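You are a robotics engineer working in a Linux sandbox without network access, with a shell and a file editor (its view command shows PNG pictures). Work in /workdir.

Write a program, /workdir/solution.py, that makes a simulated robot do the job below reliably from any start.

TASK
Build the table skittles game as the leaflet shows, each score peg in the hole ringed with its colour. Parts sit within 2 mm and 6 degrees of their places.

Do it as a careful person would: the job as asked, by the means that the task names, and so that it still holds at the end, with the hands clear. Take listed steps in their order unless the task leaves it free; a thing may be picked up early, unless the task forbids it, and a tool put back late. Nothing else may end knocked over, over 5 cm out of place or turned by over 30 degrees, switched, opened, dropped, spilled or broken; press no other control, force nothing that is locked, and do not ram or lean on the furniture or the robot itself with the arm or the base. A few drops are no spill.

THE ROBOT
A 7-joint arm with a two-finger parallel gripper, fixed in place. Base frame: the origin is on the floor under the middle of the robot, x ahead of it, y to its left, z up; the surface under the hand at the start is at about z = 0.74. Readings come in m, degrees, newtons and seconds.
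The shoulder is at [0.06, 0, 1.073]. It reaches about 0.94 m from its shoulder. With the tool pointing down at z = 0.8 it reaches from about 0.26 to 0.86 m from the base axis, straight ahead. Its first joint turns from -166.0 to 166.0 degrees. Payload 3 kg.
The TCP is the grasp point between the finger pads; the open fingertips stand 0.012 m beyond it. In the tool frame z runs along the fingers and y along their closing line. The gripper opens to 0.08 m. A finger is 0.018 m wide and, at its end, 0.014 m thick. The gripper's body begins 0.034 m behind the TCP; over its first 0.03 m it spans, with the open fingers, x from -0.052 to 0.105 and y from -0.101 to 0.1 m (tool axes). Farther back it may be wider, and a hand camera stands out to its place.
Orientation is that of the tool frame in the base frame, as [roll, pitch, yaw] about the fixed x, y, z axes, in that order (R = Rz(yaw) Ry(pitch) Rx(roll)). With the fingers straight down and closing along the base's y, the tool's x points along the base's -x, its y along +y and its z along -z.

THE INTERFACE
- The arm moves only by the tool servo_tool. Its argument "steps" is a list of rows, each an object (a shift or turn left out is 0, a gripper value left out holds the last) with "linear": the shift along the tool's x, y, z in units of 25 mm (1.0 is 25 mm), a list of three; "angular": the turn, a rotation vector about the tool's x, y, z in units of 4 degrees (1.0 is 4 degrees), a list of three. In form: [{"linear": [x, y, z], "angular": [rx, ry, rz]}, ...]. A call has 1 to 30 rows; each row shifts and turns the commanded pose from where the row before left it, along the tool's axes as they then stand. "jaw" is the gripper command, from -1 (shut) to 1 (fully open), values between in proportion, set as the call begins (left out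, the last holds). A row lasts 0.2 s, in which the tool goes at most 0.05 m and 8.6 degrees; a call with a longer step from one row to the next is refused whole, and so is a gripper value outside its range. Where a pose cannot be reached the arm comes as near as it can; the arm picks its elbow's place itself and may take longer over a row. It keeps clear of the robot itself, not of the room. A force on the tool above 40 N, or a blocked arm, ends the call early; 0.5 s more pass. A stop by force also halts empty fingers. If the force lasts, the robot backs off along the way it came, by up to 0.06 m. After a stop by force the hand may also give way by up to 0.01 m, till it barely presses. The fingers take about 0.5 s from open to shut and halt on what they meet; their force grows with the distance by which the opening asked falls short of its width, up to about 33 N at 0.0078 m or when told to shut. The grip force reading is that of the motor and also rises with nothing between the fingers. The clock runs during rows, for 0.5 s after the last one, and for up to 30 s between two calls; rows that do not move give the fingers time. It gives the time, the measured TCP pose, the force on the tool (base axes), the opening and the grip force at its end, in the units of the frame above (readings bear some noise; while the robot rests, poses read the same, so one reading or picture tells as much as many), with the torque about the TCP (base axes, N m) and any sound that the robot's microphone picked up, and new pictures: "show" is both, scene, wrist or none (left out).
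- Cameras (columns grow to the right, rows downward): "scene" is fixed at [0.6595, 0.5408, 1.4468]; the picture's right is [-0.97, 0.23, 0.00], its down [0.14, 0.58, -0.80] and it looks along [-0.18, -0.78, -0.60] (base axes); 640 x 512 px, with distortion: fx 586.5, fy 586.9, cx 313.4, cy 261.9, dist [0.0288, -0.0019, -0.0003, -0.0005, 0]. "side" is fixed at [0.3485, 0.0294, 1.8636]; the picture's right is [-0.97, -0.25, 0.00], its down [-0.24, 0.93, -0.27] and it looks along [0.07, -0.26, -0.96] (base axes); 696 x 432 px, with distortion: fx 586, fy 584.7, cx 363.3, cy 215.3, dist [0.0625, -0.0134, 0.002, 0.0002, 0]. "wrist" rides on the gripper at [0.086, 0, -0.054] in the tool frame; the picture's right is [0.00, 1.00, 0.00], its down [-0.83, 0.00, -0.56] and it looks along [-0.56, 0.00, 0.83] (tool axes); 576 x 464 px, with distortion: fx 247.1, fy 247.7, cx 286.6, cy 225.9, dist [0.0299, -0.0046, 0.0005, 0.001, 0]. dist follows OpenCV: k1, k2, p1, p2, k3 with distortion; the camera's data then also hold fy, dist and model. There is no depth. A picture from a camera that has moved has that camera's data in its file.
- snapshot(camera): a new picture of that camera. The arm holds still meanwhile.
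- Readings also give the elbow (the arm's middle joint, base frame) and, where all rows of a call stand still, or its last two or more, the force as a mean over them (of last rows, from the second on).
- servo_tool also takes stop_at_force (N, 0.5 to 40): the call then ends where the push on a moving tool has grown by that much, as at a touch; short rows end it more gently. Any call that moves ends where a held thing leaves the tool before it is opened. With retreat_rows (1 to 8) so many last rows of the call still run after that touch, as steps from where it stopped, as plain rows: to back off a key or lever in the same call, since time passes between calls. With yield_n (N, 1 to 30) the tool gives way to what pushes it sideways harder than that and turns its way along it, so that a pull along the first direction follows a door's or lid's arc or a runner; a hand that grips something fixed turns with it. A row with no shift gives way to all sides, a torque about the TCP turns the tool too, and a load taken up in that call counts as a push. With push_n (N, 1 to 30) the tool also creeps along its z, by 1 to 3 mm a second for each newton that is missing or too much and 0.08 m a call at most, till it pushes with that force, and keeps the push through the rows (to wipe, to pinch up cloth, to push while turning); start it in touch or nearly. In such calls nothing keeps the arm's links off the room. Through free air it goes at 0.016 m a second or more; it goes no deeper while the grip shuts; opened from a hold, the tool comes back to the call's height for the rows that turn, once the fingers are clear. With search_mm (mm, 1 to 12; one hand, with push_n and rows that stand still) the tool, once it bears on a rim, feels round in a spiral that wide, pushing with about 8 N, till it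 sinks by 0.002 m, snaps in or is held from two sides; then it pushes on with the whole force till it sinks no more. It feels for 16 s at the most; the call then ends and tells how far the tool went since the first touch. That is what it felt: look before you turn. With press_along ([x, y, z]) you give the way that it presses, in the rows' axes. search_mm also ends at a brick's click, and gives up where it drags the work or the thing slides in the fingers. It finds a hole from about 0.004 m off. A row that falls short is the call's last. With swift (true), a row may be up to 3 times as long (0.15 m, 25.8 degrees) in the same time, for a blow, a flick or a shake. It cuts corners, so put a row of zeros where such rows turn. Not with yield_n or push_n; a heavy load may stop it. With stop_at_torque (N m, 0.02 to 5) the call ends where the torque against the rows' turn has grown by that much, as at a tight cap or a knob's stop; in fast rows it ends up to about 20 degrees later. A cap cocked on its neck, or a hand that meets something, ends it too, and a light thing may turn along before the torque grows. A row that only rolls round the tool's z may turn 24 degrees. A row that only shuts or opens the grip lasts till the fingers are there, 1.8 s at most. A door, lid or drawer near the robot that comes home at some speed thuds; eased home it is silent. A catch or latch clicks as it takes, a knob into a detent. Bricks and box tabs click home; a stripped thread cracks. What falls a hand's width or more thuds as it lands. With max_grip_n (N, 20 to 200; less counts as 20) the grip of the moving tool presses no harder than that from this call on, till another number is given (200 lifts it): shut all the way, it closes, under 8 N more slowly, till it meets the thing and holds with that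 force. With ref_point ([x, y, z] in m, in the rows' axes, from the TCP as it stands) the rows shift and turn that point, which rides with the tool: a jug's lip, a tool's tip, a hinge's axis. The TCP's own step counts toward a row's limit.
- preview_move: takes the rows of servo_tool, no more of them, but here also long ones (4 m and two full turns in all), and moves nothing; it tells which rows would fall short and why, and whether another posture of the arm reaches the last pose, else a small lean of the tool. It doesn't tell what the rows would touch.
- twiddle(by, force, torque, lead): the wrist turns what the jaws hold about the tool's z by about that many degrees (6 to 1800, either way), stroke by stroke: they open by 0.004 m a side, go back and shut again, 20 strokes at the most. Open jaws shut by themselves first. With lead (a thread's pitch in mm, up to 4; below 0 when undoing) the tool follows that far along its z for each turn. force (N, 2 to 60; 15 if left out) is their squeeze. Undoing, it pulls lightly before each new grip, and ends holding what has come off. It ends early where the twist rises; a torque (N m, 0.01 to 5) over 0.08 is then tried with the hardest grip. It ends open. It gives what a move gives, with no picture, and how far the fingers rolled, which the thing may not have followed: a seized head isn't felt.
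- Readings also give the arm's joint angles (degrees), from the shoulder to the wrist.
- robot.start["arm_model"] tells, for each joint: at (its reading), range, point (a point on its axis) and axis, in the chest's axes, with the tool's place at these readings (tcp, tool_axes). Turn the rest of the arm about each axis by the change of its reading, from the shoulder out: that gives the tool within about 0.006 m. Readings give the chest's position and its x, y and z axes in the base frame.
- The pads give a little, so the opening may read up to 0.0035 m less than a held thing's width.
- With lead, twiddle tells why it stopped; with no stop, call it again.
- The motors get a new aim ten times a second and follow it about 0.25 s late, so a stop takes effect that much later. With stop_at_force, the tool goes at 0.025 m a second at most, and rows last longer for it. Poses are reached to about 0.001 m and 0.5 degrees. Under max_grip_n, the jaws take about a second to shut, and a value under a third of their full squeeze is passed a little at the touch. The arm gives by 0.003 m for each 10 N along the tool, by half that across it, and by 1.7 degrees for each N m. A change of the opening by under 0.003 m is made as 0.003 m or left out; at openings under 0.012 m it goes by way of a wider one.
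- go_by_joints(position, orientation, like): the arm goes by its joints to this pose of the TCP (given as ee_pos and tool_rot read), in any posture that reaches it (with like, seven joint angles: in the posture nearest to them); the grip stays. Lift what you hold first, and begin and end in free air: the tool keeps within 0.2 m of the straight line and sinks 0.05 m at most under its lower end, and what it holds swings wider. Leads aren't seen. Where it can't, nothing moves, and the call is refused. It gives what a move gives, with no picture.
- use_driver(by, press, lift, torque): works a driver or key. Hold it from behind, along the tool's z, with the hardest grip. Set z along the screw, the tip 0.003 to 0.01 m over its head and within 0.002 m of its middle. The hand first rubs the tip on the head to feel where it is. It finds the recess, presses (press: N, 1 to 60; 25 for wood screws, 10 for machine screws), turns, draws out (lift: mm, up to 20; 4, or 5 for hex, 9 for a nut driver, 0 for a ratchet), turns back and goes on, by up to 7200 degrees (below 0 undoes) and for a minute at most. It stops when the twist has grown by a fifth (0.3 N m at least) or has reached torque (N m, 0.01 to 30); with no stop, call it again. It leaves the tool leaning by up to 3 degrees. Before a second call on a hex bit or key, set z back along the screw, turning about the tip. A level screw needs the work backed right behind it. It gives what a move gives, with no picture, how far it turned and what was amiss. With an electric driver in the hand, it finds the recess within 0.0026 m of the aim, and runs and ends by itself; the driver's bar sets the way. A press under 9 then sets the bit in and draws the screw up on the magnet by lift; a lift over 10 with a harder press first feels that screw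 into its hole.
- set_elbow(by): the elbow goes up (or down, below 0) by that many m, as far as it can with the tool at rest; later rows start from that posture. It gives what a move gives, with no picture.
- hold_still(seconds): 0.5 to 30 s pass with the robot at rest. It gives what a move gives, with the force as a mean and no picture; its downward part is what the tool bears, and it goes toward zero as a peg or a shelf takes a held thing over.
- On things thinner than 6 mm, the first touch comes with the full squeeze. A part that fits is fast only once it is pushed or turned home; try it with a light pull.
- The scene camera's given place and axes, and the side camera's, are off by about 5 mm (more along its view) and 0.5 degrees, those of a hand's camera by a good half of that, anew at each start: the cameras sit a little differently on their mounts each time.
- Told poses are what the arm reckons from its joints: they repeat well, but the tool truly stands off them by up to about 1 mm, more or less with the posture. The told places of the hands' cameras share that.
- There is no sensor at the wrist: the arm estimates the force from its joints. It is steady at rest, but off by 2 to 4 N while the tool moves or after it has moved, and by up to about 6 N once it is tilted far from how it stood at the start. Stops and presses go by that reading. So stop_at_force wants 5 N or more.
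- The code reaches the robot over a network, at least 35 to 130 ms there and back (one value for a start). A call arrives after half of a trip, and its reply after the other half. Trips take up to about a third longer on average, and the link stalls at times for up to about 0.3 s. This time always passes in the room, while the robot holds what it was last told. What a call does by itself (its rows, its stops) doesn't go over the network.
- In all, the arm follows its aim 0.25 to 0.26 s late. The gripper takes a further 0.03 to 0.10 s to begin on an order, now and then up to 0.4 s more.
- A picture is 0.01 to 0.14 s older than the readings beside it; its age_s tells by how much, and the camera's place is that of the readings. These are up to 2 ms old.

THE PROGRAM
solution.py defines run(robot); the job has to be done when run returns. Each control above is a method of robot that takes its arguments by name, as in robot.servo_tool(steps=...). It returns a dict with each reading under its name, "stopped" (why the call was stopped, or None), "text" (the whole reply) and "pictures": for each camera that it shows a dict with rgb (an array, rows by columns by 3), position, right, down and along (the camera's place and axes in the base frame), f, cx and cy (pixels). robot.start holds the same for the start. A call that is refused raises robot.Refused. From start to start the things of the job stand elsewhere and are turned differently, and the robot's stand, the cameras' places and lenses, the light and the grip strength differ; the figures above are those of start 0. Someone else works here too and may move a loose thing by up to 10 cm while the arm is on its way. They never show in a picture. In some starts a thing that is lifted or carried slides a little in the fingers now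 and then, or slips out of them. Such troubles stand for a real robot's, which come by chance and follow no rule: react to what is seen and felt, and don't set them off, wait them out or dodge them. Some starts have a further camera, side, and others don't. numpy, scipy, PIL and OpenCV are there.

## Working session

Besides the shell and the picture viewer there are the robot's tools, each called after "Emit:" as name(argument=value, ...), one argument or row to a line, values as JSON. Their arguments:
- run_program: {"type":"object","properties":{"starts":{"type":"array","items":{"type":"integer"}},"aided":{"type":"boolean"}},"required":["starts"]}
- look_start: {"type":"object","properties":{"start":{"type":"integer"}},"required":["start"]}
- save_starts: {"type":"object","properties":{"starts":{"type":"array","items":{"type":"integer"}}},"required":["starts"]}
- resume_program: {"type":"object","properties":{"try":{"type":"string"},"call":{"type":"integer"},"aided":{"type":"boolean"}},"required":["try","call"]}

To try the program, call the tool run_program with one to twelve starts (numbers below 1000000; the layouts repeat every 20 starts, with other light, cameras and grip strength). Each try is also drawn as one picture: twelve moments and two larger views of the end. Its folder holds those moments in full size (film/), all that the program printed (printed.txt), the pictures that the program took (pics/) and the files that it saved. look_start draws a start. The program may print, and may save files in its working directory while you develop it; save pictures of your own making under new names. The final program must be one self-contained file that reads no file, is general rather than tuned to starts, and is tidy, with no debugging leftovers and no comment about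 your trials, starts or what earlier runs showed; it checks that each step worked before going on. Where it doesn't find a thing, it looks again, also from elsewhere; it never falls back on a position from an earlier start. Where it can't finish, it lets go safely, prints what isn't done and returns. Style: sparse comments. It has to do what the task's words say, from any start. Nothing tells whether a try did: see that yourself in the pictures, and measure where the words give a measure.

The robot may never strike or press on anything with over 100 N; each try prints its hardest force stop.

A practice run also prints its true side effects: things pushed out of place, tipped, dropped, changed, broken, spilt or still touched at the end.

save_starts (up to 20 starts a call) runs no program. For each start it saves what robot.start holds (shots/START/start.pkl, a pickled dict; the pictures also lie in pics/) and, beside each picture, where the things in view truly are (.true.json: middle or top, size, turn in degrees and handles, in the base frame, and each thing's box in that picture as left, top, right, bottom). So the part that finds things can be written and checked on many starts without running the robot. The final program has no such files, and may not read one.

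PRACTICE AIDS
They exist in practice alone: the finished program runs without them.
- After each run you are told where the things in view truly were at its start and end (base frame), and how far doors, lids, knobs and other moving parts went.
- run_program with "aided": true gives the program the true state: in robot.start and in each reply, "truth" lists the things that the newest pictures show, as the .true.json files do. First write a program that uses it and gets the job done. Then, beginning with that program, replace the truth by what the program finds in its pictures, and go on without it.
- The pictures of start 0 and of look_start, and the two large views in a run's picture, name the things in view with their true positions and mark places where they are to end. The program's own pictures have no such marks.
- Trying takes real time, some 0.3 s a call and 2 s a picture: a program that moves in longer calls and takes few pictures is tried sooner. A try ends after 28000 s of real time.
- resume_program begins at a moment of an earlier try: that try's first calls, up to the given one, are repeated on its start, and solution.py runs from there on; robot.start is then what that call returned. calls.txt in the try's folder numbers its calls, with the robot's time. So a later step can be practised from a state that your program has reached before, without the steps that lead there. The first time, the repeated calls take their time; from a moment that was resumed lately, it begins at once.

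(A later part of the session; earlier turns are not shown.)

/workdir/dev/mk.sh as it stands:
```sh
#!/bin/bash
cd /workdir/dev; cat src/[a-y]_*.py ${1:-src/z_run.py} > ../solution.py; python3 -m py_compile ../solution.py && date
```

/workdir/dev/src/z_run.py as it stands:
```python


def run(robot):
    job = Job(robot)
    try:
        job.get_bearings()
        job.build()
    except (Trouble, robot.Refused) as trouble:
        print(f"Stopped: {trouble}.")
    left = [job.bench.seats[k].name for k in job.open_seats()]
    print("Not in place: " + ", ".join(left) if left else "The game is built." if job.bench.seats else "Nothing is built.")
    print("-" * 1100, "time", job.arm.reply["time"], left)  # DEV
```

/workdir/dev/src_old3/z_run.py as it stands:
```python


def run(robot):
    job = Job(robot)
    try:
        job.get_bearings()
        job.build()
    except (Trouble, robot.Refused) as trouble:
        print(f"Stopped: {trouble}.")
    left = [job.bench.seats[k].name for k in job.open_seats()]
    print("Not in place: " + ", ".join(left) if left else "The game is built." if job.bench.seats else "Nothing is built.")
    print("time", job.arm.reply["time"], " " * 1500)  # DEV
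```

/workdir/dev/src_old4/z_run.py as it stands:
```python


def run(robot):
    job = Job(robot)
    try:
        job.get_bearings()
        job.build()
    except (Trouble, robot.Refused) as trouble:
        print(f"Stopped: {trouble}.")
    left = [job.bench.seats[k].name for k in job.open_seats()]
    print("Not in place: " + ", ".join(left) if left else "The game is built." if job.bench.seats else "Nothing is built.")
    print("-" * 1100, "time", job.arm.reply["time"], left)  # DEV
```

Emit:
resume_program(
  try="025_start29",
  call=204,
)

```text
start 29: the program ran to its end; ended at 1182 s after 312 calls; force stops 0; side effects: none; picture: runs/028_start29/film.png
truly, at the start (base frame, m): skittle table middle [0.343, 0.484, 0.758], turned -45.0 degrees; corner post middle [0.094, 0.757, 0.773], turned 22.0 degrees; corner post middle [0.089, 0.846, 0.751], turned -146.0 degrees; corner post middle [0.161, 0.653, 0.773], turned -51.0 degrees; corner post middle [0.259, 0.71, 0.773], turned -83.0 degrees; long rail middle [0.046, 0.569, 0.766], turned -45.0 degrees; short rail middle [0.08, 0.653, 0.766], turned 134.0 degrees; long rail middle [0.076, 0.599, 0.766], turned -45.0 degrees; short rail middle [0.026, 0.755, 0.744], turned -137.0 degrees; small skittle middle [0.498, 0.174, 0.78], turned 102.0 degrees; small skittle middle [0.351, 0.226, 0.78], turned 92.0 degrees; small skittle middle [0.541, 0.315, 0.78], turned 77.0 degrees; small skittle middle [0.595, 0.261, 0.78], turned -71.0 degrees; king skittle middle [0.303, 0.272, 0.786], turned -156.0 degrees; small skittle middle [0.625, 0.223, 0.78], turned 126.0 degrees; small skittle middle [0.585, 0.185, 0.78], turned 115.0 degrees
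truly, at the end (base frame, m): skittle table middle [0.343, 0.484, 0.758], turned -45.0 degrees; corner post middle [0.212, 0.502, 0.781], turned -45.0 degrees; corner post middle [0.361, 0.354, 0.781], turned 45.0 degrees; corner post middle [0.326, 0.615, 0.781], turned -135.0 degrees; corner post middle [0.474, 0.467, 0.781], turned 135.0 degrees; long rail middle [0.4, 0.541, 0.781], turned -45.0 degrees; short rail middle [0.269, 0.559, 0.781], turned 45.0 degrees; long rail middle [0.287, 0.428, 0.781], turned -45.0 degrees; short rail middle [0.418, 0.41, 0.781], turned -135.0 degrees; small skittle middle [0.498, 0.174, 0.78], turned 102.0 degrees; small skittle middle [0.351, 0.226, 0.78], turned 92.0 degrees; small skittle middle [0.541, 0.315, 0.78], turned 77.0 degrees; small skittle middle [0.595, 0.261, 0.78], turned -71.0 degrees; king skittle middle [0.303, 0.272, 0.786], turned -155.0 degrees; small skittle middle [0.625, 0.223, 0.78], turned 126.0 degrees; small skittle middle [0.585, 0.185, 0.78], turned 115.0 degrees
hort rail [-266.  -56.   34.] p0 L0 aim(0.4 q0.83) t[0.3 0.  0.4] w7.4 h(0.1 -0.0 0.2 q0.70/0.71) b(-0.1 -0.0 -0.0|0.98 257) b(0.4 0.2 -0.0|0.99 203) 0.3 0.2  end[-0.4  0.8 -0.1] F1 b(-0.1 -0.2 -0.0|0.99 229) sh(0.5 q0.92 m0.94)
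   inspect short rail [-416.  -33.    4.] t90.0 q0.71 moved 0.7 sure 0.00
   inspect short rail [-463.  -76.    4.] t90.0 q0.67 moved 7.2 sure 0.00
   shifted short rail [-463.33  -75.72    4.  ] [-463.25  -72.37    4.  ] 3.3558843621710492 0.7009984513162196
aim(0.6 q0.70)  DRAG[-54. -45.] touch0.7 F[ 0. -0.  0.] F[-0.  3.  5.]
7 1017s short rail [-463.  -69.    4.] p35 L35 aim(1.8 q0.78) t[ 0.4 -0.4  0.3] w27.0 h(-0.0 0.0 0.0 q0.69/0.82)  down2.4 F3
   inspect short rail [201. -50.  84.] t90.0 q0.85 moved 0.8 sure 0.00
7 1080s short rail [201. -50.  84.] p35 L55 aim(0.7 q0.40) t[-0.7  0.2  0.1] w7.4 h(0.3 -0.1 0.1 q0.41/0.54)  down-0.6 F3
   inspect short rail [-282.   71.   23.] t0.0 q0.84 moved 1.0 sure 0.00
7 1136s short rail [-282.   71.   23.] p0 L0 aim(0.5 q0.77) t[-0.   0.1  0. ] w7.4 h(0.6 0.1 0.0 q0.81/0.80) b(0.1 0.2 0.1|0.99 219) b(-0.2 -0.0 0.0|0.98 187) 0.4 0.3  end[ 0.2 -0.5  0.1] F1 b(0.2 -0.1 0.0|0.99 203) sh(0.5 q0.93 m0.95)
   audit b(-0.2 0.1 -0.1|1.00 1025) lo(1.0 q0.77 m0.89) lo(0.2 q0.76 m0.87) sh(0.8 q0.81 m0.87) po(1.0 q0.51 m0.75) po(1.0 q0.54 m0.74) po(0.5 q0.53 m0.75) po(0.9 q0.53 m0.73) sh(1.0 q0.73 m0.89)

--------------------------------------------------------------------------------------------------------------------------------------------------------------------------------------------------------------------------------------------------------------------------------------------------------------------------------------------------------------------------------------------------------------------------------------------------------------------------------------------------------------------------------------------------------------------------------------------------------------------------------------------------------------------------------------------------------------------------------------------------------------------------------------------------------------------------------------------------------------------------------------------------------------------------------------------------------------------------------------------------------------------------------------------------------------------------------------------------------------------------------------------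 time 1182.4 []
```

```bash
cd /workdir; python3 dev/show.py 028
```

```text
== 028_start29
 inspect post [-489 76 11] t90.0 q0.78 moved 0.3 sure 0.26
Trouble: there is no room to leave the post as it is held.
3 500s post [-489 76 11] p124 L33 SLID(4.2 1.6 -0.3 q0.42/0.94) MAT SLID(5.0 1.3 0.9 q0.24/0.84) down-0.4
 lost post [-219.73 69.86 31.43] 0.1941851665437079
 found [('post', ([-230., 70., 20]), 90, 0.78)] {}
3 618s post [-230 70 20] p45 L45 down-0.4
 TRAVEL stopped in row 5: the held thing left the tool [-60.99 -114.92 1.61 1.33 -0.92 60.1 ] [76 29 4.5 111.7 -1.4 38.6 -83.9] [68.53 28.65 0 111.83 0.02 39.47 -156.47]
Trouble: stopped in row 5: the held thing left the tool.
6 798s short rail [-306 -67 26] p0 L1 [stopped in row 5: the held thing left the tool; the commande]
 found [('short rail', ([-266., -56., 34]), 0, 0.77)] {}
 inspect short rail [-463 -76 4] t90.0 q0.67 moved 7.2
 shifted short rail [-463.33 -75.72 4 ] [-463.25 -72.37 4 ] 3.3558843621710492 0.7009984513162196
aim(0.6 q0.70) DRAG[-54 -45] touch0.7 F[0 -0 0] F[-0 3 5]
7 1017s short rail [-463 -69 4] p35 L35 down2.4
7 1080s short rail [201 -50 84] p35 L55 down-0.6
 time 1182.4 []
```

```bash
cd /workdir && dev/mk.sh && cp -r dev/src dev/src_old5
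```

```text
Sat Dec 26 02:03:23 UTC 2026
```

Emit:
run_program(
  starts=[31,33,40,41,42,43,44,45,47,48,49,50],
)

```text
start 31: the program ran to its end; ended at 1464 s after 718 calls; force stops 0; side effects: none; picture: runs/029_start31/film.png
truly, at the start (base frame, m): skittle table middle [0.414, 0.484, 0.758], turned -45.0 degrees; corner post middle [0.08, 0.762, 0.764], turned 142.0 degrees; corner post middle [0.247, 0.778, 0.773], turned 6.0 degrees; corner post middle [0.209, 0.757, 0.773], turned 111.0 degrees; corner post middle [0.31, 0.623, 0.773], turned -94.0 degrees; long rail middle [0.117, 0.569, 0.766], turned -45.0 degrees; short rail middle [0.176, 0.629, 0.766], turned -45.0 degrees; long rail middle [0.146, 0.599, 0.766], turned -45.0 degrees; short rail middle [0.206, 0.658, 0.766], turned -45.0 degrees; small skittle middle [0.722, 0.337, 0.78], turned -10.0 degrees; small skittle middle [0.441, 0.286, 0.78], turned 175.0 degrees; small skittle middle [0.561, 0.129, 0.78], turned -129.0 degrees; small skittle middle [0.604, 0.04, 0.771], turned -63.0 degrees; king skittle middle [0.622, 0.449, 0.786], turned -106.0 degrees; small skittle middle [0.677, 0.106, 0.771], turned -140.0 degrees; small skittle middle [0.609, 0.151, 0.78], turned 35.0 degrees
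truly, at the end (base frame, m): skittle table middle [0.414, 0.484, 0.758], turned -45.0 degrees; corner post middle [0.396, 0.616, 0.781], turned -135.0 degrees; corner post middle [0.283, 0.503, 0.781], turned -45.0 degrees; corner post middle [0.431, 0.354, 0.781], turned 45.0 degrees; corner post middle [0.545, 0.467, 0.781], turned 135.0 degrees; long rail middle [0.471, 0.541, 0.781], turned -45.0 degrees; short rail middle [0.489, 0.411, 0.781], turned -135.0 degrees; long rail middle [0.357, 0.428, 0.781], turned -45.0 degrees; short rail middle [0.34, 0.559, 0.781], turned -135.0 degrees; small skittle middle [0.393, 0.505, 0.795], turned 79.0 degrees; small skittle middle [0.469, 0.466, 0.795], turned 28.0 degrees; small skittle middle [0.431, 0.428, 0.795], turned -139.0 degrees; small skittle middle [0.469, 0.505, 0.795], turned -165.0 degrees; king skittle middle [0.431, 0.467, 0.801], turned -68.0 degrees; small skittle middle [0.393, 0.429, 0.795], turned -17.0 degrees; small skittle middle [0.431, 0.505, 0.795], turned 95.0 degrees
0.79) t[-0.3  0.1 -0.4] w13.7 h(0.1 0.1 0.0 q0.88/0.86) b(-0.4 -0.0 0.1|0.98 55) b(-0.0 -0.2 -0.0|0.57 8) 0.3 0.4 0.6 0.4  end[ 0.1  0.3 -0.4] F1 b(0.0 0.0 0.0|0.00 0) sk(0.6 q0.71 m0.85)
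17 1313s blue peg [330.  60.  39.] p0 L0 aim(0.6 q0.72) t[ 0.  -0.3 -0.4] w10.8 h(0.0 -0.1 0.2 q0.95/0.95) b(0.2 -0.1 -0.1|0.99 108) b(0.0 -0.0 0.0|0.96 89) 0.5 0.6 0.6 0.4  end[-0.9  0.6  9.5] F-1 SEARCH[ 0.3 -0.5 -3. ] b(-0.0 0.2 -0.0|0.96 95) bl(0.5 q0.69 m0.80)
18 1370s red peg [190.  60.  38.] p0 L0 aim(0.2 q0.79) t[0.3 0.5 0. ] w10.8 h(0.1 0.0 0.3 q0.79/0.87) b(-0.4 -0.2 0.0|0.95 109) b(0.7 0.1 -0.0|0.96 84) 0.7 0.7 0.6 0.8 0.7 0.6 1.3 1.2  end[-0.4  0.  -0.4] F2 b(-0.3 0.2 0.0|0.99 81) re(1.1 q0.64 m0.83)
19 1416s top [398.  79.  35.] p0 L0 aim(1.0 q0.61) t[ 0.1 -0.1  0.1] w9.2 h(0.3 0.3 0.0 q0.65/0.69) b(0.2 -0.4 -0.1|0.99 104) b(-0.1 0.2 0.1|0.96 99) 0.2  end[ 0.   0.1 -0.9] F1 b(-0.0 0.1 0.0|0.99 87) to(0.5 q0.68 m0.80)
   audit b(-0.1 -0.2 -0.1|1.00 296) lo(0.7 q0.57 m0.76) lo(0.7 q0.68 m0.83) sh(0.4 q0.72 m0.89) sh(0.5 q0.65 m0.81) po(1.1 q0.59 m0.78) po(0.8 q0.57 m0.76) po(0.6 q0.58 m0.76) ki(0.4 q0.83 m0.98) sk(0.5 q0.56 m0.80) sk(0.4 q0.62 m0.90) sk(0.6 q0.64 m0.85) sk(0.9 q0.63 m0.87) sk(0.6 q0.54 m0.77) sk(0.4 q0.61 m0.85) sk(0.4 q0.55 m0.80) sk(0.5 q0.59 m0.85) bl(1.2 q0.47 m0.70) re(0.6 q0.48 m0.79) to(0.4 q0.67 m0.79) po(1.1 q0.54 m0.67)

The game is built.
--------------------------------------------------------------------------------------------------------------------------------------------------------------------------------------------------------------------------------------------------------------------------------------------------------------------------------------------------------------------------------------------------------------------------------------------------------------------------------------------------------------------------------------------------------------------------------------------------------------------------------------------------------------------------------------------------------------------------------------------------------------------------------------------------------------------------------------------------------------------------------------------------------------------------------------------------------------------------------------------------------------------------------------------------------------------------------------------------------------------------------------------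 time 1463.5 []

start 33: the program ran to its end; ended at 1281 s after 632 calls; force stops 0; side effects: none; picture: runs/029_start33/film.png
truly, at the start (base frame, m): skittle table middle [0.378, 0.378, 0.758], turned -45.0 degrees; corner post middle [0.119, 0.658, 0.773], turned -129.0 degrees; corner post middle [0.183, 0.593, 0.773], turned -39.0 degrees; corner post middle [0.253, 0.569, 0.773], turned -100.0 degrees; corner post middle [0.275, 0.658, 0.773], turned 32.0 degrees; long rail middle [0.081, 0.463, 0.766], turned -45.0 degrees; short rail middle [0.141, 0.523, 0.766], turned -45.0 degrees; long rail middle [0.111, 0.493, 0.766], turned -45.0 degrees; short rail middle [0.142, 0.747, 0.754], turned 34.0 degrees; small skittle middle [0.577, 0.202, 0.78], turned -161.0 degrees; small skittle middle [0.565, 0.326, 0.78], turned 8.0 degrees; small skittle middle [0.753, 0.113, 0.771], turned 46.0 degrees; small skittle middle [0.634, 0.312, 0.771], turned 65.0 degrees; king skittle middle [0.486, 0.248, 0.786], turned 86.0 degrees; small skittle middle [0.585, 0.089, 0.78], turned 123.0 degrees; small skittle middle [0.679, 0.091, 0.771], turned -77.0 degrees
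truly, at the end (base frame, m): skittle table middle [0.378, 0.379, 0.758], turned -45.0 degrees; corner post middle [0.248, 0.397, 0.781], turned -45.0 degrees; corner post middle [0.361, 0.509, 0.781], turned -135.0 degrees; corner post middle [0.51, 0.361, 0.781], turned 135.0 degrees; corner post middle [0.396, 0.248, 0.781], turned 45.0 degrees; long rail middle [0.436, 0.435, 0.781], turned -45.0 degrees; short rail middle [0.304, 0.453, 0.781], turned -135.0 degrees; long rail middle [0.322, 0.323, 0.781], turned -45.0 degrees; short rail middle [0.453, 0.305, 0.781], turned -135.0 degrees; small skittle middle [0.396, 0.399, 0.795], turned -78.0 degrees; small skittle middle [0.358, 0.399, 0.795], turned 68.0 degrees; small skittle middle [0.434, 0.399, 0.795], turned 81.0 degrees; small skittle middle [0.396, 0.322, 0.795], turned 19.0 degrees; king skittle middle [0.396, 0.361, 0.801], turned -3.0 degrees; small skittle middle [0.434, 0.361, 0.795], turned -31.0 degrees; small skittle middle [0.358, 0.361, 0.795], turned 22.0 degrees
) sk(0.3 q0.74 m0.89)
17 1128s blue peg [330.  60.  39.] p0 L0 aim(0.3 q0.76) t[ 0.1  0.6 -0.5] w11.0 h(0.2 0.0 0.4 q0.89/0.82) b(0.1 -0.4 -0.1|1.00 110) b(-0.2 -0.2 -0.0|0.98 88) 1.1 1.0 0.6 0.5 0.5 0.6 0.5  end[-0.9  1.6 10.1] F1 SEARCH[-0.7  1.1 -4. ] b(0.1 0.3 0.0|0.99 87) bl(1.1 q0.73 m0.84)
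   posture [-1.  0.  4. -0.  0.  0.] [ 42.  22. -12. 122.   8.  36.  18.] [ 30.  21.   0. 123.   0.  36.  24.] [ 30.  21.   0. 123.  -0.  36.  24.]
18 1189s red peg [190.  60.  38.] p0 L0 aim(0.3 q0.86) t[ 0.4 -0.3 -0.6] w10.8 h(-0.2 -0.2 0.1 q0.84/0.85) b(0.3 0.1 0.1|1.00 107) b(-0.0 0.0 -0.1|0.92 33) 0.5 0.5 0.3  end[ 0.3  0.6 -0.2] F0 b(-0.0 0.1 0.1|1.00 54) re(1.2 q0.72 m0.80)
19 1225s top [420. -67.  26.] p0 L0 aim(0.5 q0.83) t[ 0.2  0.1 -0.1] w9.2 h(0.2 -0.0 0.1 q0.81/0.79) b(-0.1 0.0 -0.0|0.99 103) b(0.2 -0.2 -0.0|0.93 76) 0.6 0.7 0.9 0.9 0.7 0.7 0.1  end[-0.6  0.5  0. ] F2 b(-0.1 0.2 0.0|1.00 93) to(0.8 q0.70 m0.83)
   audit b(-0.2 0.2 0.0|1.00 290) lo(1.1 q0.66 m0.87) lo(1.3 q0.70 m0.86) sh(1.2 q0.69 m0.85) sh(1.0 q0.66 m0.86) po(1.0 q0.60 m0.77) po(0.9 q0.55 m0.74) po(0.9 q0.59 m0.79) ki(0.8 q0.81 m0.95) sk(0.5 q0.64 m0.90) sk(0.4 q0.60 m0.86) sk(0.3 q0.54 m0.82) sk(0.6 q0.57 m0.86) sk(0.5 q0.63 m0.90) sk(0.5 q0.50 m0.83) sk(0.6 q0.72 m0.92) sk(0.4 q0.52 m0.86) bl(0.6 q0.55 m0.76) re(0.6 q0.50 m0.82) to(0.5 q0.70 m0.80) po(0.9 q0.58 m0.73)

The game is built.
--------------------------------------------------------------------------------------------------------------------------------------------------------------------------------------------------------------------------------------------------------------------------------------------------------------------------------------------------------------------------------------------------------------------------------------------------------------------------------------------------------------------------------------------------------------------------------------------------------------------------------------------------------------------------------------------------------------------------------------------------------------------------------------------------------------------------------------------------------------------------------------------------------------------------------------------------------------------------------------------------------------------------------------------------------------------------------------------------------------------------------------------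 time 1280.9 []

start 40: the program ran to its end; ended at 73 s after 47 calls; force stops 0; side effects: none; picture: runs/029_start40/film.png
truly, at the start (base frame, m): skittle table middle [0.414, -0.272, 0.758], turned -135.0 degrees; corner post middle [0.79, -0.016, 0.764], turned 18.0 degrees; corner post middle [0.672, 0.014, 0.773], turned 140.0 degrees; corner post middle [0.624, -0.162, 0.773], turned 133.0 degrees; corner post middle [0.617, -0.235, 0.773], turned 82.0 degrees; long rail middle [0.499, 0.025, 0.766], turned -135.0 degrees; short rail middle [0.686, -0.044, 0.763], turned 46.0 degrees; long rail middle [0.528, -0.005, 0.766], turned -135.0 degrees; short rail middle [0.588, -0.064, 0.766], turned -135.0 degrees; small skittle middle [0.156, -0.322, 0.78], turned -163.0 degrees; small skittle middle [0.257, -0.404, 0.78], turned 66.0 degrees; small skittle middle [0.12, -0.591, 0.771], turned 107.0 degrees; small skittle middle [0.011, -0.493, 0.771], turned 180.0 degrees; king skittle middle [0.207, -0.311, 0.786], turned 67.0 degrees; small skittle middle [0.175, -0.633, 0.771], turned -109.0 degrees; small skittle middle [0.187, -0.38, 0.78], turned 30.0 degrees
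truly, at the end (base frame, m): skittle table middle [0.37, -0.209, 0.758], turned -135.0 degrees; corner post middle [0.79, -0.016, 0.764], turned 18.0 degrees; corner post middle [0.672, 0.014, 0.773], turned 140.0 degrees; corner post middle [0.624, -0.162, 0.773], turned 133.0 degrees; corner post middle [0.617, -0.235, 0.773], turned 82.0 degrees; long rail middle [0.498, 0.025, 0.766], turned -135.0 degrees; short rail middle [0.686, -0.044, 0.763], turned 46.0 degrees; long rail middle [0.528, -0.005, 0.766], turned -135.0 degrees; short rail middle [0.588, -0.064, 0.766], turned -135.0 degrees; small skittle middle [0.156, -0.322, 0.78], turned -163.0 degrees; small skittle middle [0.257, -0.404, 0.78], turned 66.0 degrees; small skittle middle [0.12, -0.591, 0.771], turned 107.0 degrees; small skittle middle [0.011, -0.493, 0.771], turned 180.0 degrees; king skittle middle [0.207, -0.311, 0.786], turned 67.0 degrees; small skittle middle [0.175, -0.633, 0.771], turned -109.0 degrees; small skittle middle [0.187, -0.38, 0.78], turned 30.0 degrees
   spot [ 2.47 -9.06  1.  ] 1.0620687
   cal [ 1.99  2.57  0.43  0.07  0.03 -0.34  2.27  0.08  6.   -0.38 -0.56 -0.05] 0.5793116476610809
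   cal [-0.02 -0.01 -0.01 -0.   -0.01  0.15 -0.23 -0.02  0.    0.    0.07 -0.13] 0.34285246489670573
Stopped: the board's marks were not seen clearly.
Not in place: post, post, post, post, long rail, long rail, short rail, short rail, king, skittle, skittle, skittle, skittle, skittle, skittle, skittle, skittle, blue peg, red peg, top
-------------------------------------------------------------------------------------------------------------------------------------------------------------------------------------------------------------------------------------------------------------------------------------------------------------------------------------------------------------------------------------------------------------------------------------------------------------------------------------------------------------------------------------------------------------------------------------------------------------------------------------------------------------------------------------------------------------------------------------------------------------------------------------------------------------------------------------------------------------------------------------------------------------------------------------------------------------------------------------------------------------------------------------------------------------------------------------------------------------------------------------------- time 73.4 ['post', 'post', 'post', 'post', 'long rail', 'long rail', 'short rail', 'short rail', 'king', 'skittle', 'skittle', 'skittle', 'skittle', 'skittle', 'skittle', 'skittle', 'skittle', 'blue peg', 'red peg', 'top']

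start 41: the program ran to its end; ended at 1280 s after 639 calls; force stops 0; side effects: none; picture: runs/029_start41/film.png
truly, at the start (base frame, m): skittle table middle [0.585, 0.25, 0.758], turned -90.0 degrees; corner post middle [0.611, 0.591, 0.773], turned 160.0 degrees; corner post middle [0.53, 0.608, 0.773], turned 91.0 degrees; corner post middle [0.689, 0.518, 0.773], turned -160.0 degrees; corner post middle [0.707, 0.603, 0.773], turned -141.0 degrees; long rail middle [0.435, 0.52, 0.766], turned -90.0 degrees; short rail middle [0.62, 0.679, 0.759], turned -32.0 degrees; long rail middle [0.477, 0.52, 0.766], turned -90.0 degrees; short rail middle [0.561, 0.52, 0.766], turned -90.0 degrees; small skittle middle [0.405, -0.091, 0.78], turned 104.0 degrees; small skittle middle [0.526, 0.072, 0.78], turned -151.0 degrees; small skittle middle [0.504, -0.062, 0.78], turned -59.0 degrees; small skittle middle [0.62, -0.045, 0.78], turned -3.0 degrees; king skittle middle [0.679, 0.048, 0.786], turned -60.0 degrees; small skittle middle [0.548, -0.194, 0.771], turned 110.0 degrees; small skittle middle [0.406, -0.138, 0.78], turned 174.0 degrees
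truly, at the end (base frame, m): skittle table middle [0.585, 0.25, 0.758], turned -90.0 degrees; corner post middle [0.665, 0.145, 0.781], turned 90.0 degrees; corner post middle [0.505, 0.145, 0.781], turned 0.0 degrees; corner post middle [0.665, 0.355, 0.781], turned 180.0 degrees; corner post middle [0.505, 0.355, 0.781], turned -90.0 degrees; long rail middle [0.505, 0.25, 0.781], turned -90.0 degrees; short rail middle [0.586, 0.145, 0.781], turned 0.0 degrees; long rail middle [0.665, 0.25, 0.781], turned -90.0 degrees; short rail middle [0.586, 0.355, 0.781], turned -180.0 degrees; small skittle middle [0.585, 0.171, 0.795], turned 48.0 degrees; small skittle middle [0.531, 0.225, 0.795], turned -153.0 degrees; small skittle middle [0.638, 0.225, 0.795], turned 139.0 degrees; small skittle middle [0.585, 0.279, 0.795], turned -137.0 degrees; king skittle middle [0.586, 0.225, 0.801], turned 11.0 degrees; small skittle middle [0.612, 0.252, 0.795], turned 137.0 degrees; small skittle middle [0.612, 0.198, 0.795], turned 121.0 degrees
180.   40.] p0 L0 aim(0.4 q0.71) t[ 0.2 -0.4 -0.2] w13.8 h(0.2 0.2 0.1 q0.64/0.73) b(0.1 0.1 0.0|0.97 61) b(-0.3 -0.2 -0.0|0.78 9) 0.3 0.4 0.3  end[-0.6  0.1  0.5] F1 b(0.0 0.0 0.0|0.00 0) sk(0.4 q0.46 m0.75)
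17 1151s blue peg [330.  60.  39.] p0 L0 aim(0.7 q0.77) t[ 0.1 -0.2 -0.4] w10.6 h(0.2 0.2 0.1 q0.82/0.90) b(0.1 -0.3 0.0|1.00 118) b(0.1 -0.3 -0.0|0.96 32) 0.4 0.4 0.3  end[-0.2  0.8 -0.3] F-1 b(-0.1 0.3 -0.0|1.00 58) bl(0.1 q0.39 m0.75)
18 1194s red peg [190.  60.  38.] p0 L0 aim(0.3 q0.84) t[ 0.3 -0.2 -0.6] w10.6 h(0.0 -0.0 0.2 q0.88/0.88) b(0.3 -0.1 -0.0|1.00 106) b(0.1 0.2 0.0|1.00 89) 0.7 0.6 1.1 0.8 0.7 0.6 0.6 0.7  end[-0.6 -0.1 -0.4] F1 b(-0.4 0.2 0.0|0.95 101) re(0.8 q0.70 m0.85)
19 1236s top [ 383. -117.   35.] p0 L0 aim(0.2 q0.66) t[ 0.3 -0.3  0.3] w9.2 h(0.2 -0.1 0.0 q0.74/0.78) b(0.0 -0.3 -0.1|1.00 103) b(-0.4 -0.0 0.0|0.95 73) 0.3  end[-0.3 -0.1 -0. ] F-0 b(0.2 0.1 -0.0|0.98 93) to(0.9 q0.69 m0.80)
   audit b(0.2 0.1 0.0|0.99 309) lo(1.1 q0.72 m0.90) lo(0.4 q0.72 m0.89) sh(0.3 q0.69 m0.81) sh(1.1 q0.61 m0.81) po(0.8 q0.58 m0.79) po(0.4 q0.62 m0.78) po(0.7 q0.65 m0.81) ki(0.7 q0.89 m0.96) sk(0.4 q0.49 m0.84) sk(1.0 q0.57 m0.82) sk(0.4 q0.57 m0.89) sk(0.3 q0.55 m0.81) sk(0.5 q0.48 m0.82) sk(0.4 q0.40 m0.83) sk(0.5 q0.65 m0.89) sk(0.4 q0.58 m0.85) bl(0.5 q0.48 m0.72) re(0.7 q0.55 m0.77) to(0.8 q0.61 m0.77) po(0.6 q0.63 m0.79)

The game is built.
--------------------------------------------------------------------------------------------------------------------------------------------------------------------------------------------------------------------------------------------------------------------------------------------------------------------------------------------------------------------------------------------------------------------------------------------------------------------------------------------------------------------------------------------------------------------------------------------------------------------------------------------------------------------------------------------------------------------------------------------------------------------------------------------------------------------------------------------------------------------------------------------------------------------------------------------------------------------------------------------------------------------------------------------------------------------------------------------------------------------------------------------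 time 1280.0 []

start 42: the program ran to its end; ended at 933 s after 464 calls; force stops 0; side effects: none; picture: runs/029_start42/film.png
truly, at the start (base frame, m): skittle table middle [0.308, 0.449, 0.758], turned -45.0 degrees; corner post middle [0.046, 0.793, 0.764], turned 120.0 degrees; corner post middle [0.018, 0.722, 0.773], turned -70.0 degrees; corner post middle [0.203, 0.685, 0.773], turned -41.0 degrees; corner post middle [0.107, 0.39, 0.773], turned -122.0 degrees; long rail middle [0.011, 0.534, 0.766], turned -45.0 degrees; short rail middle [0.07, 0.593, 0.766], turned -45.0 degrees; long rail middle [0.04, 0.564, 0.766], turned -45.0 degrees; short rail middle [0.105, 0.728, 0.763], turned -129.0 degrees; small skittle middle [0.501, 0.02, 0.771], turned 32.0 degrees; small skittle middle [0.366, 0.232, 0.78], turned -56.0 degrees; small skittle middle [0.627, 0.159, 0.771], turned -66.0 degrees; small skittle middle [0.624, 0.221, 0.78], turned 27.0 degrees; king skittle middle [0.419, 0.326, 0.786], turned 55.0 degrees; small skittle middle [0.619, 0.306, 0.78], turned 78.0 degrees; small skittle middle [0.543, 0.163, 0.78], turned -106.0 degrees
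truly, at the end (base frame, m): skittle table middle [0.308, 0.449, 0.758], turned -45.0 degrees; corner post middle [0.29, 0.58, 0.781], turned -135.0 degrees; corner post middle [0.177, 0.467, 0.781], turned -45.0 degrees; corner post middle [0.439, 0.431, 0.781], turned 135.0 degrees; corner post middle [0.325, 0.318, 0.781], turned 45.0 degrees; long rail middle [0.251, 0.392, 0.781], turned -45.0 degrees; short rail middle [0.233, 0.523, 0.781], turned 45.0 degrees; long rail middle [0.364, 0.506, 0.781], turned -45.0 degrees; short rail middle [0.382, 0.375, 0.781], turned -135.0 degrees; small skittle middle [0.325, 0.394, 0.795], turned -29.0 degrees; small skittle middle [0.363, 0.431, 0.795], turned 35.0 degrees; small skittle middle [0.287, 0.393, 0.795], turned -90.0 degrees; small skittle middle [0.325, 0.47, 0.795], turned 83.0 degrees; king skittle middle [0.325, 0.431, 0.801], turned 134.0 degrees; small skittle middle [0.287, 0.469, 0.795], turned 19.0 degrees; small skittle middle [0.363, 0.469, 0.795], turned 1.0 degrees
5 m0.93)
16 759s skittle [ 176. -162.   40.] p0 L0 aim(0.2 q0.80) t[ 0.4 -0.  -0.2] w13.6 h(-0.0 -0.0 -0.1 q0.81/0.81) b(0.1 0.3 -0.0|0.97 38) b(-0.0 -0.2 -0.0|0.50 8) 0.5 0.3  end[0.2 0.2 0.2] F1 b(0.0 0.0 0.0|0.00 0) sk(0.6 q0.49 m0.80)
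17 799s blue peg [330.  60.  38.] p0 L0 aim(0.4 q0.83) t[ 0.1  0.3 -0. ] w10.9 h(0.1 0.1 0.1 q0.83/0.91) b(-0.3 -0.4 -0.0|0.86 122) b(0.2 -0.2 -0.0|0.81 49) 0.6 0.3  end[-0.2  0.6 -0.5] F1 b(-0.3 0.3 -0.0|1.00 79) bl(0.4 q0.36 m0.72)
18 845s red peg [190.  60.  38.] p0 L0 aim(0.3 q0.83) t[ 0.6  0.  -0.4] w10.9 h(-0.0 -0.2 0.2 q0.86/0.93) b(-0.0 -0.1 0.1|1.00 98) b(0.1 -0.3 0.0|0.99 81) 0.5 0.2  end[-0.1  0.4 -0.3] F-1 b(0.1 0.3 0.0|1.00 77) re(0.8 q0.63 m0.80)
19 886s top [ 283. -113.   35.] p0 L0 aim(0.1 q0.65) t[ 0.1 -0.1  0.3] w9.5 h(-0.0 -0.0 0.0 q0.80/0.78) b(0.1 0.0 -0.0|1.00 102) b(-0.0 -0.3 -0.0|0.93 73) 0.2  end[ 0.  -0.2 -0.1] F0 b(-0.2 0.2 -0.0|0.94 95) to(0.7 q0.64 m0.78)
   audit b(0.2 0.2 0.1|1.00 294) lo(1.1 q0.70 m0.87) lo(0.7 q0.72 m0.90) sh(0.3 q0.68 m0.81) sh(0.9 q0.64 m0.90) po(0.6 q0.63 m0.77) po(0.6 q0.65 m0.80) po(0.4 q0.61 m0.78) po(0.4 q0.56 m0.83) ki(0.3 q0.86 m0.97) sk(0.9 q0.55 m0.87) sk(0.9 q0.54 m0.82) sk(0.8 q0.66 m0.89) sk(0.7 q0.56 m0.91) sk(0.6 q0.52 m0.87) sk(0.6 q0.71 m0.91) sk(0.7 q0.59 m0.84) sk(0.9 q0.59 m0.82) bl(1.0 q0.50 m0.74) re(0.2 q0.54 m0.81) to(0.7 q0.61 m0.78)

The game is built.
--------------------------------------------------------------------------------------------------------------------------------------------------------------------------------------------------------------------------------------------------------------------------------------------------------------------------------------------------------------------------------------------------------------------------------------------------------------------------------------------------------------------------------------------------------------------------------------------------------------------------------------------------------------------------------------------------------------------------------------------------------------------------------------------------------------------------------------------------------------------------------------------------------------------------------------------------------------------------------------------------------------------------------------------------------------------------------------------------------------------------------------------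 time 932.5 []

start 43: the program ran to its end; ended at 2388 s after 1085 calls; force stops 0; side effects: none; picture: runs/029_start43/film.png
truly, at the start (base frame, m): skittle table middle [0.343, 0.414, 0.758], turned -45.0 degrees; corner post middle [0.048, 0.743, 0.764], turned -77.0 degrees; corner post middle [0.156, 0.68, 0.773], turned 32.0 degrees; corner post middle [0.022, 0.576, 0.773], turned -75.0 degrees; corner post middle [0.287, 0.635, 0.773], turned -132.0 degrees; long rail middle [-0.005, 0.51, 0.763], turned 140.0 degrees; short rail middle [0.105, 0.558, 0.766], turned -45.0 degrees; long rail middle [0.07, 0.68, 0.763], turned -133.0 degrees; short rail middle [0.173, 0.579, 0.763], turned -29.0 degrees; small skittle middle [0.622, 0.262, 0.78], turned -56.0 degrees; small skittle middle [0.575, 0.343, 0.78], turned -35.0 degrees; small skittle middle [0.573, 0.117, 0.78], turned 83.0 degrees; small skittle middle [0.569, 0.214, 0.78], turned -179.0 degrees; king skittle middle [0.456, 0.286, 0.786], turned -137.0 degrees; small skittle middle [0.602, 0.185, 0.78], turned 153.0 degrees; small skittle middle [0.51, 0.146, 0.78], turned -36.0 degrees
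truly, at the end (base frame, m): skittle table middle [0.338, 0.413, 0.758], turned -45.0 degrees; corner post middle [0.355, 0.282, 0.781], turned 45.0 degrees; corner post middle [0.469, 0.395, 0.781], turned 135.0 degrees; corner post middle [0.207, 0.432, 0.781], turned -45.0 degrees; corner post middle [0.322, 0.544, 0.781], turned -136.0 degrees; long rail middle [0.281, 0.357, 0.781], turned 135.0 degrees; short rail middle [0.264, 0.488, 0.781], turned 45.0 degrees; long rail middle [0.395, 0.47, 0.781], turned -45.0 degrees; short rail middle [0.412, 0.338, 0.781], turned -135.0 degrees; small skittle middle [0.318, 0.433, 0.795], turned -93.0 degrees; small skittle middle [0.318, 0.396, 0.795], turned -137.0 degrees; small skittle middle [0.394, 0.433, 0.795], turned -94.0 degrees; small skittle middle [0.356, 0.433, 0.795], turned 58.0 degrees; king skittle middle [0.356, 0.395, 0.801], turned 64.0 degrees; small skittle middle [0.318, 0.358, 0.795], turned 17.0 degrees; small skittle middle [0.355, 0.357, 0.795], turned -31.0 degrees
0.6 q0.55 m0.84) po(0.6 q0.61 m0.78) ki(0.8 q0.80 m0.96)

17 2237s blue peg [330.  60.  38.] p0 L0 aim(0.4 q0.74) t[-0.2  0.3 -0.3] w10.5 h(0.1 -0.0 0.3 q0.81/0.85) b(-0.2 0.0 0.0|0.83 124) b(0.3 -0.2 -0.0|0.66 46) 0.5 0.6 0.5 0.5 0.5 0.4  end[-0.1  0.2 -0.1] F0 b(-0.2 0.1 -0.0|1.00 88) bl(0.4 q0.25 m0.69)
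18 2281s red peg [190.  60.  39.] p0 L0 aim(0.6 q0.70) t[ 0.1 -0.  -0.1] w10.5 h(0.2 0.1 0.4 q0.79/0.84) b(0.0 -0.3 0.0|0.99 110) b(0.3 0.3 -0.1|0.93 30) 0.7 1.0 0.6 0.6 0.4  end[-0.   0.7  9.7] F1 SEARCH[-0.2  0.3 -3. ] b(-0.2 0.2 0.1|1.00 57) re(0.4 q0.55 m0.76)
   posture [ 3.  4.  4.  0.  0. -1.] [ 26.  27. -15. 114.  10.  40.  73.] [ 11.  25.   0. 116.  -0.  39.  80.] [ 12.  25.  -1. 116.   0.  39.  80.]
19 2339s top [427.  10.  26.] p0 L0 aim(0.3 q0.69) t[0.1 0.  0. ] w9.0 h(0.4 0.5 0.0 q0.79/0.80) b(0.0 -0.3 -0.1|0.96 114) b(-0.3 0.0 0.0|0.92 76) 0.3  end[0.2 0.1 0.3] F3 b(-0.0 0.3 -0.0|0.95 97) to(0.7 q0.69 m0.76)
   audit b(0.2 -0.0 0.1|0.99 344) lo(1.0 q0.66 m0.82) lo(1.5 q0.63 m0.82) sh(0.8 q0.70 m0.82) sh(1.0 q0.65 m0.89) po(1.0 q0.59 m0.74) po(1.0 q0.56 m0.78) po(0.7 q0.61 m0.76) sk(0.7 q0.61 m0.83) sk(0.7 q0.55 m0.82) sk(0.3 q0.55 m0.82) sk(0.6 q0.47 m0.75) sk(0.2 q0.65 m0.87) sk(0.7 q0.52 m0.82) sk(0.4 q0.53 m0.81) bl(0.7 q0.46 m0.69) re(0.7 q0.49 m0.78) to(0.3 q0.64 m0.75) po(0.6 q0.61 m0.78) ki(0.8 q0.81 m0.97)

Not in place: skittle
--------------------------------------------------------------------------------------------------------------------------------------------------------------------------------------------------------------------------------------------------------------------------------------------------------------------------------------------------------------------------------------------------------------------------------------------------------------------------------------------------------------------------------------------------------------------------------------------------------------------------------------------------------------------------------------------------------------------------------------------------------------------------------------------------------------------------------------------------------------------------------------------------------------------------------------------------------------------------------------------------------------------------------------------------------------------------------------------------------------------------------------------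 time 2388.0 ['skittle']

start 44: the program ran to its end; ended at 1303 s after 626 calls; force stops 0; side effects: none; picture: runs/029_start44/film.png
truly, at the start (base frame, m): skittle table middle [0.52, 0.237, 0.758], turned -45.0 degrees; corner post middle [0.205, 0.458, 0.773], turned -55.0 degrees; corner post middle [0.402, 0.493, 0.773], turned 26.0 degrees; corner post middle [0.173, 0.323, 0.773], turned 142.0 degrees; corner post middle [0.533, 0.471, 0.751], turned 123.0 degrees; long rail middle [0.33, 0.438, 0.763], turned 140.0 degrees; short rail middle [0.282, 0.381, 0.766], turned -45.0 degrees; long rail middle [0.252, 0.351, 0.766], turned -45.0 degrees; short rail middle [0.289, 0.583, 0.754], turned 47.0 degrees; small skittle middle [0.759, -0.074, 0.78], turned -138.0 degrees; small skittle middle [0.631, 0.054, 0.78], turned 71.0 degrees; small skittle middle [0.706, -0.087, 0.78], turned 77.0 degrees; small skittle middle [0.733, -0.173, 0.771], turned -45.0 degrees; king skittle middle [0.662, 0.132, 0.786], turned -122.0 degrees; small skittle middle [0.707, -0.028, 0.78], turned -21.0 degrees; small skittle middle [0.704, 0.065, 0.78], turned 38.0 degrees
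truly, at the end (base frame, m): skittle table middle [0.52, 0.237, 0.758], turned -45.0 degrees; corner post middle [0.651, 0.219, 0.781], turned 134.0 degrees; corner post middle [0.503, 0.368, 0.781], turned -135.0 degrees; corner post middle [0.389, 0.255, 0.781], turned -45.0 degrees; corner post middle [0.537, 0.106, 0.781], turned 45.0 degrees; long rail middle [0.577, 0.293, 0.781], turned -45.0 degrees; short rail middle [0.447, 0.312, 0.781], turned -135.0 degrees; long rail middle [0.463, 0.18, 0.781], turned -45.0 degrees; short rail middle [0.594, 0.162, 0.781], turned 45.0 degrees; small skittle middle [0.575, 0.219, 0.795], turned -4.0 degrees; small skittle middle [0.5, 0.181, 0.795], turned -120.0 degrees; small skittle middle [0.5, 0.219, 0.795], turned 48.0 degrees; small skittle middle [0.537, 0.181, 0.795], turned -177.0 degrees; king skittle middle [0.538, 0.22, 0.801], turned 147.0 degrees; small skittle middle [0.499, 0.257, 0.795], turned -93.0 degrees; small skittle middle [0.576, 0.257, 0.795], turned 7.0 degrees
50)
17 1138s blue peg [330.  60.  38.] p0 L0 aim(0.5 q0.81) t[ 0.   0.2 -0.1] w10.7 h(0.0 0.1 -0.1 q0.91/0.91) b(-0.0 -0.3 0.0|1.00 118) b(-0.1 0.1 -0.0|0.93 110) 0.4 0.1  end[-0.2  0.2 -0.4] F2 b(-0.1 -0.1 -0.0|0.96 104) bl(0.5 q0.60 m0.68)
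18 1178s red peg [190.  60.  39.] p0 L0 aim(0.6 q0.75) t[-0.1  0.3 -0.1] w10.7 h(-0.1 -0.2 0.1 q0.84/0.84) b(0.5 0.1 0.1|1.00 106) b(-0.1 0.0 0.0|0.89 25) 0.2  end[ 0.1 -0.1  0.2] F1 b(-0.0 0.0 0.0|1.00 51) re(0.5 q0.52 m0.76)
   inspect top [296. 117.  35.] t0.0 q0.40 moved 0.4 sure 0.00
   doubt top [295.93 116.95  35.15] [np.float64(0.18159879336349924)] aim(0.6 q0.14)
   inspect top [296. 117.  35.] t0.0 q0.42 moved 0.2 sure 0.00
19 1256s top [296. 117.  35.] p0 L0 aim(0.6 q0.14) aim(0.4 q0.31) t[ 0.  -0.1  0.6] w9.2 h(-0.0 -0.0 0.0 q0.76/0.87) b(-0.0 -0.2 -0.0|0.97 89) b(0.0 0.6 -0.0|0.91 60) 0.6 0.6 0.4  end[ 0.  -0.4 -0.1] F-1 b(0.3 -0.2 0.1|1.00 72) to(1.5 q0.48 m0.71)
   audit b(-0.3 -0.1 -0.0|0.96 289) lo(0.9 q0.61 m0.83) lo(0.7 q0.58 m0.74) sh(1.8 q0.52 m0.77) sh(1.3 q0.67 m0.79) po(0.8 q0.51 m0.68) po(0.5 q0.48 m0.71) po(1.1 q0.59 m0.75) ki(0.7 q0.81 m0.97) sk(0.9 q0.52 m0.83) sk(0.8 q0.37 m0.78) sk(0.8 q0.33 m0.65) sk(0.3 q0.50 m0.81) sk(0.4 q0.32 m0.76) sk(0.9 q0.41 m0.70) sk(0.7 q0.46 m0.71) sk(0.9 q0.35 m0.65) bl(0.5 q0.52 m0.68) re(1.2 q0.46 m0.66) to(0.7 q0.56 m0.81) po(0.7 q0.61 m0.76)

The game is built.
--------------------------------------------------------------------------------------------------------------------------------------------------------------------------------------------------------------------------------------------------------------------------------------------------------------------------------------------------------------------------------------------------------------------------------------------------------------------------------------------------------------------------------------------------------------------------------------------------------------------------------------------------------------------------------------------------------------------------------------------------------------------------------------------------------------------------------------------------------------------------------------------------------------------------------------------------------------------------------------------------------------------------------------------------------------------------------------------------------------------------------------------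 time 1302.8 []

start 45: the program ran to its end; ended at 1342 s after 650 calls; force stops 0; side effects: none; picture: runs/029_start45/film.png
truly, at the start (base frame, m): skittle table middle [0.343, 0.484, 0.758], turned -45.0 degrees; corner post middle [0.051, 0.814, 0.764], turned 91.0 degrees; corner post middle [0.183, 0.67, 0.773], turned -10.0 degrees; corner post middle [0.169, 0.756, 0.773], turned -139.0 degrees; corner post middle [0.222, 0.759, 0.773], turned -89.0 degrees; long rail middle [0.046, 0.569, 0.766], turned -45.0 degrees; short rail middle [0.105, 0.629, 0.766], turned -45.0 degrees; long rail middle [0.076, 0.599, 0.766], turned -45.0 degrees; short rail middle [0.135, 0.658, 0.766], turned -45.0 degrees; small skittle middle [0.397, 0.211, 0.78], turned -5.0 degrees; small skittle middle [0.315, 0.255, 0.78], turned 115.0 degrees; small skittle middle [0.548, 0.138, 0.78], turned 140.0 degrees; small skittle middle [0.677, 0.239, 0.771], turned 14.0 degrees; king skittle middle [0.426, 0.317, 0.786], turned 90.0 degrees; small skittle middle [0.434, 0.235, 0.78], turned 62.0 degrees; small skittle middle [0.568, 0.286, 0.78], turned -126.0 degrees
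truly, at the end (base frame, m): skittle table middle [0.343, 0.484, 0.758], turned -45.0 degrees; corner post middle [0.361, 0.354, 0.781], turned 45.0 degrees; corner post middle [0.212, 0.502, 0.781], turned -45.0 degrees; corner post middle [0.474, 0.466, 0.781], turned 135.0 degrees; corner post middle [0.325, 0.615, 0.781], turned -135.0 degrees; long rail middle [0.4, 0.541, 0.781], turned -45.0 degrees; short rail middle [0.417, 0.41, 0.781], turned 45.0 degrees; long rail middle [0.286, 0.428, 0.781], turned -45.0 degrees; short rail middle [0.268, 0.559, 0.781], turned 45.0 degrees; small skittle middle [0.399, 0.467, 0.795], turned 134.0 degrees; small skittle middle [0.399, 0.428, 0.795], turned 178.0 degrees; small skittle middle [0.322, 0.429, 0.795], turned 107.0 degrees; small skittle middle [0.322, 0.467, 0.795], turned -62.0 degrees; king skittle middle [0.361, 0.466, 0.801], turned 166.0 degrees; small skittle middle [0.399, 0.504, 0.795], turned 21.0 degrees; small skittle middle [0.38, 0.513, 0.78], turned 67.0 degrees
.20 m0.29) sk(0.8 q0.66 m0.86) sk(0.9 q0.64 m0.85) sk(1.1 q0.12 m0.22) sk(0.9 q0.58 m0.80) sk(0.5 q0.48 m0.77) bl(1.2 q0.42 m0.68) re(1.1 q0.40 m0.75) to(1.3 q0.07 m0.14) sk(0.7 q0.57 m0.80)

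   inspect top [-50. -11.  40.] t118.2 q0.51 moved 3.5 sure 0.00
   lost top [-53.88 -35.66  40.25] 0.12298397644249406
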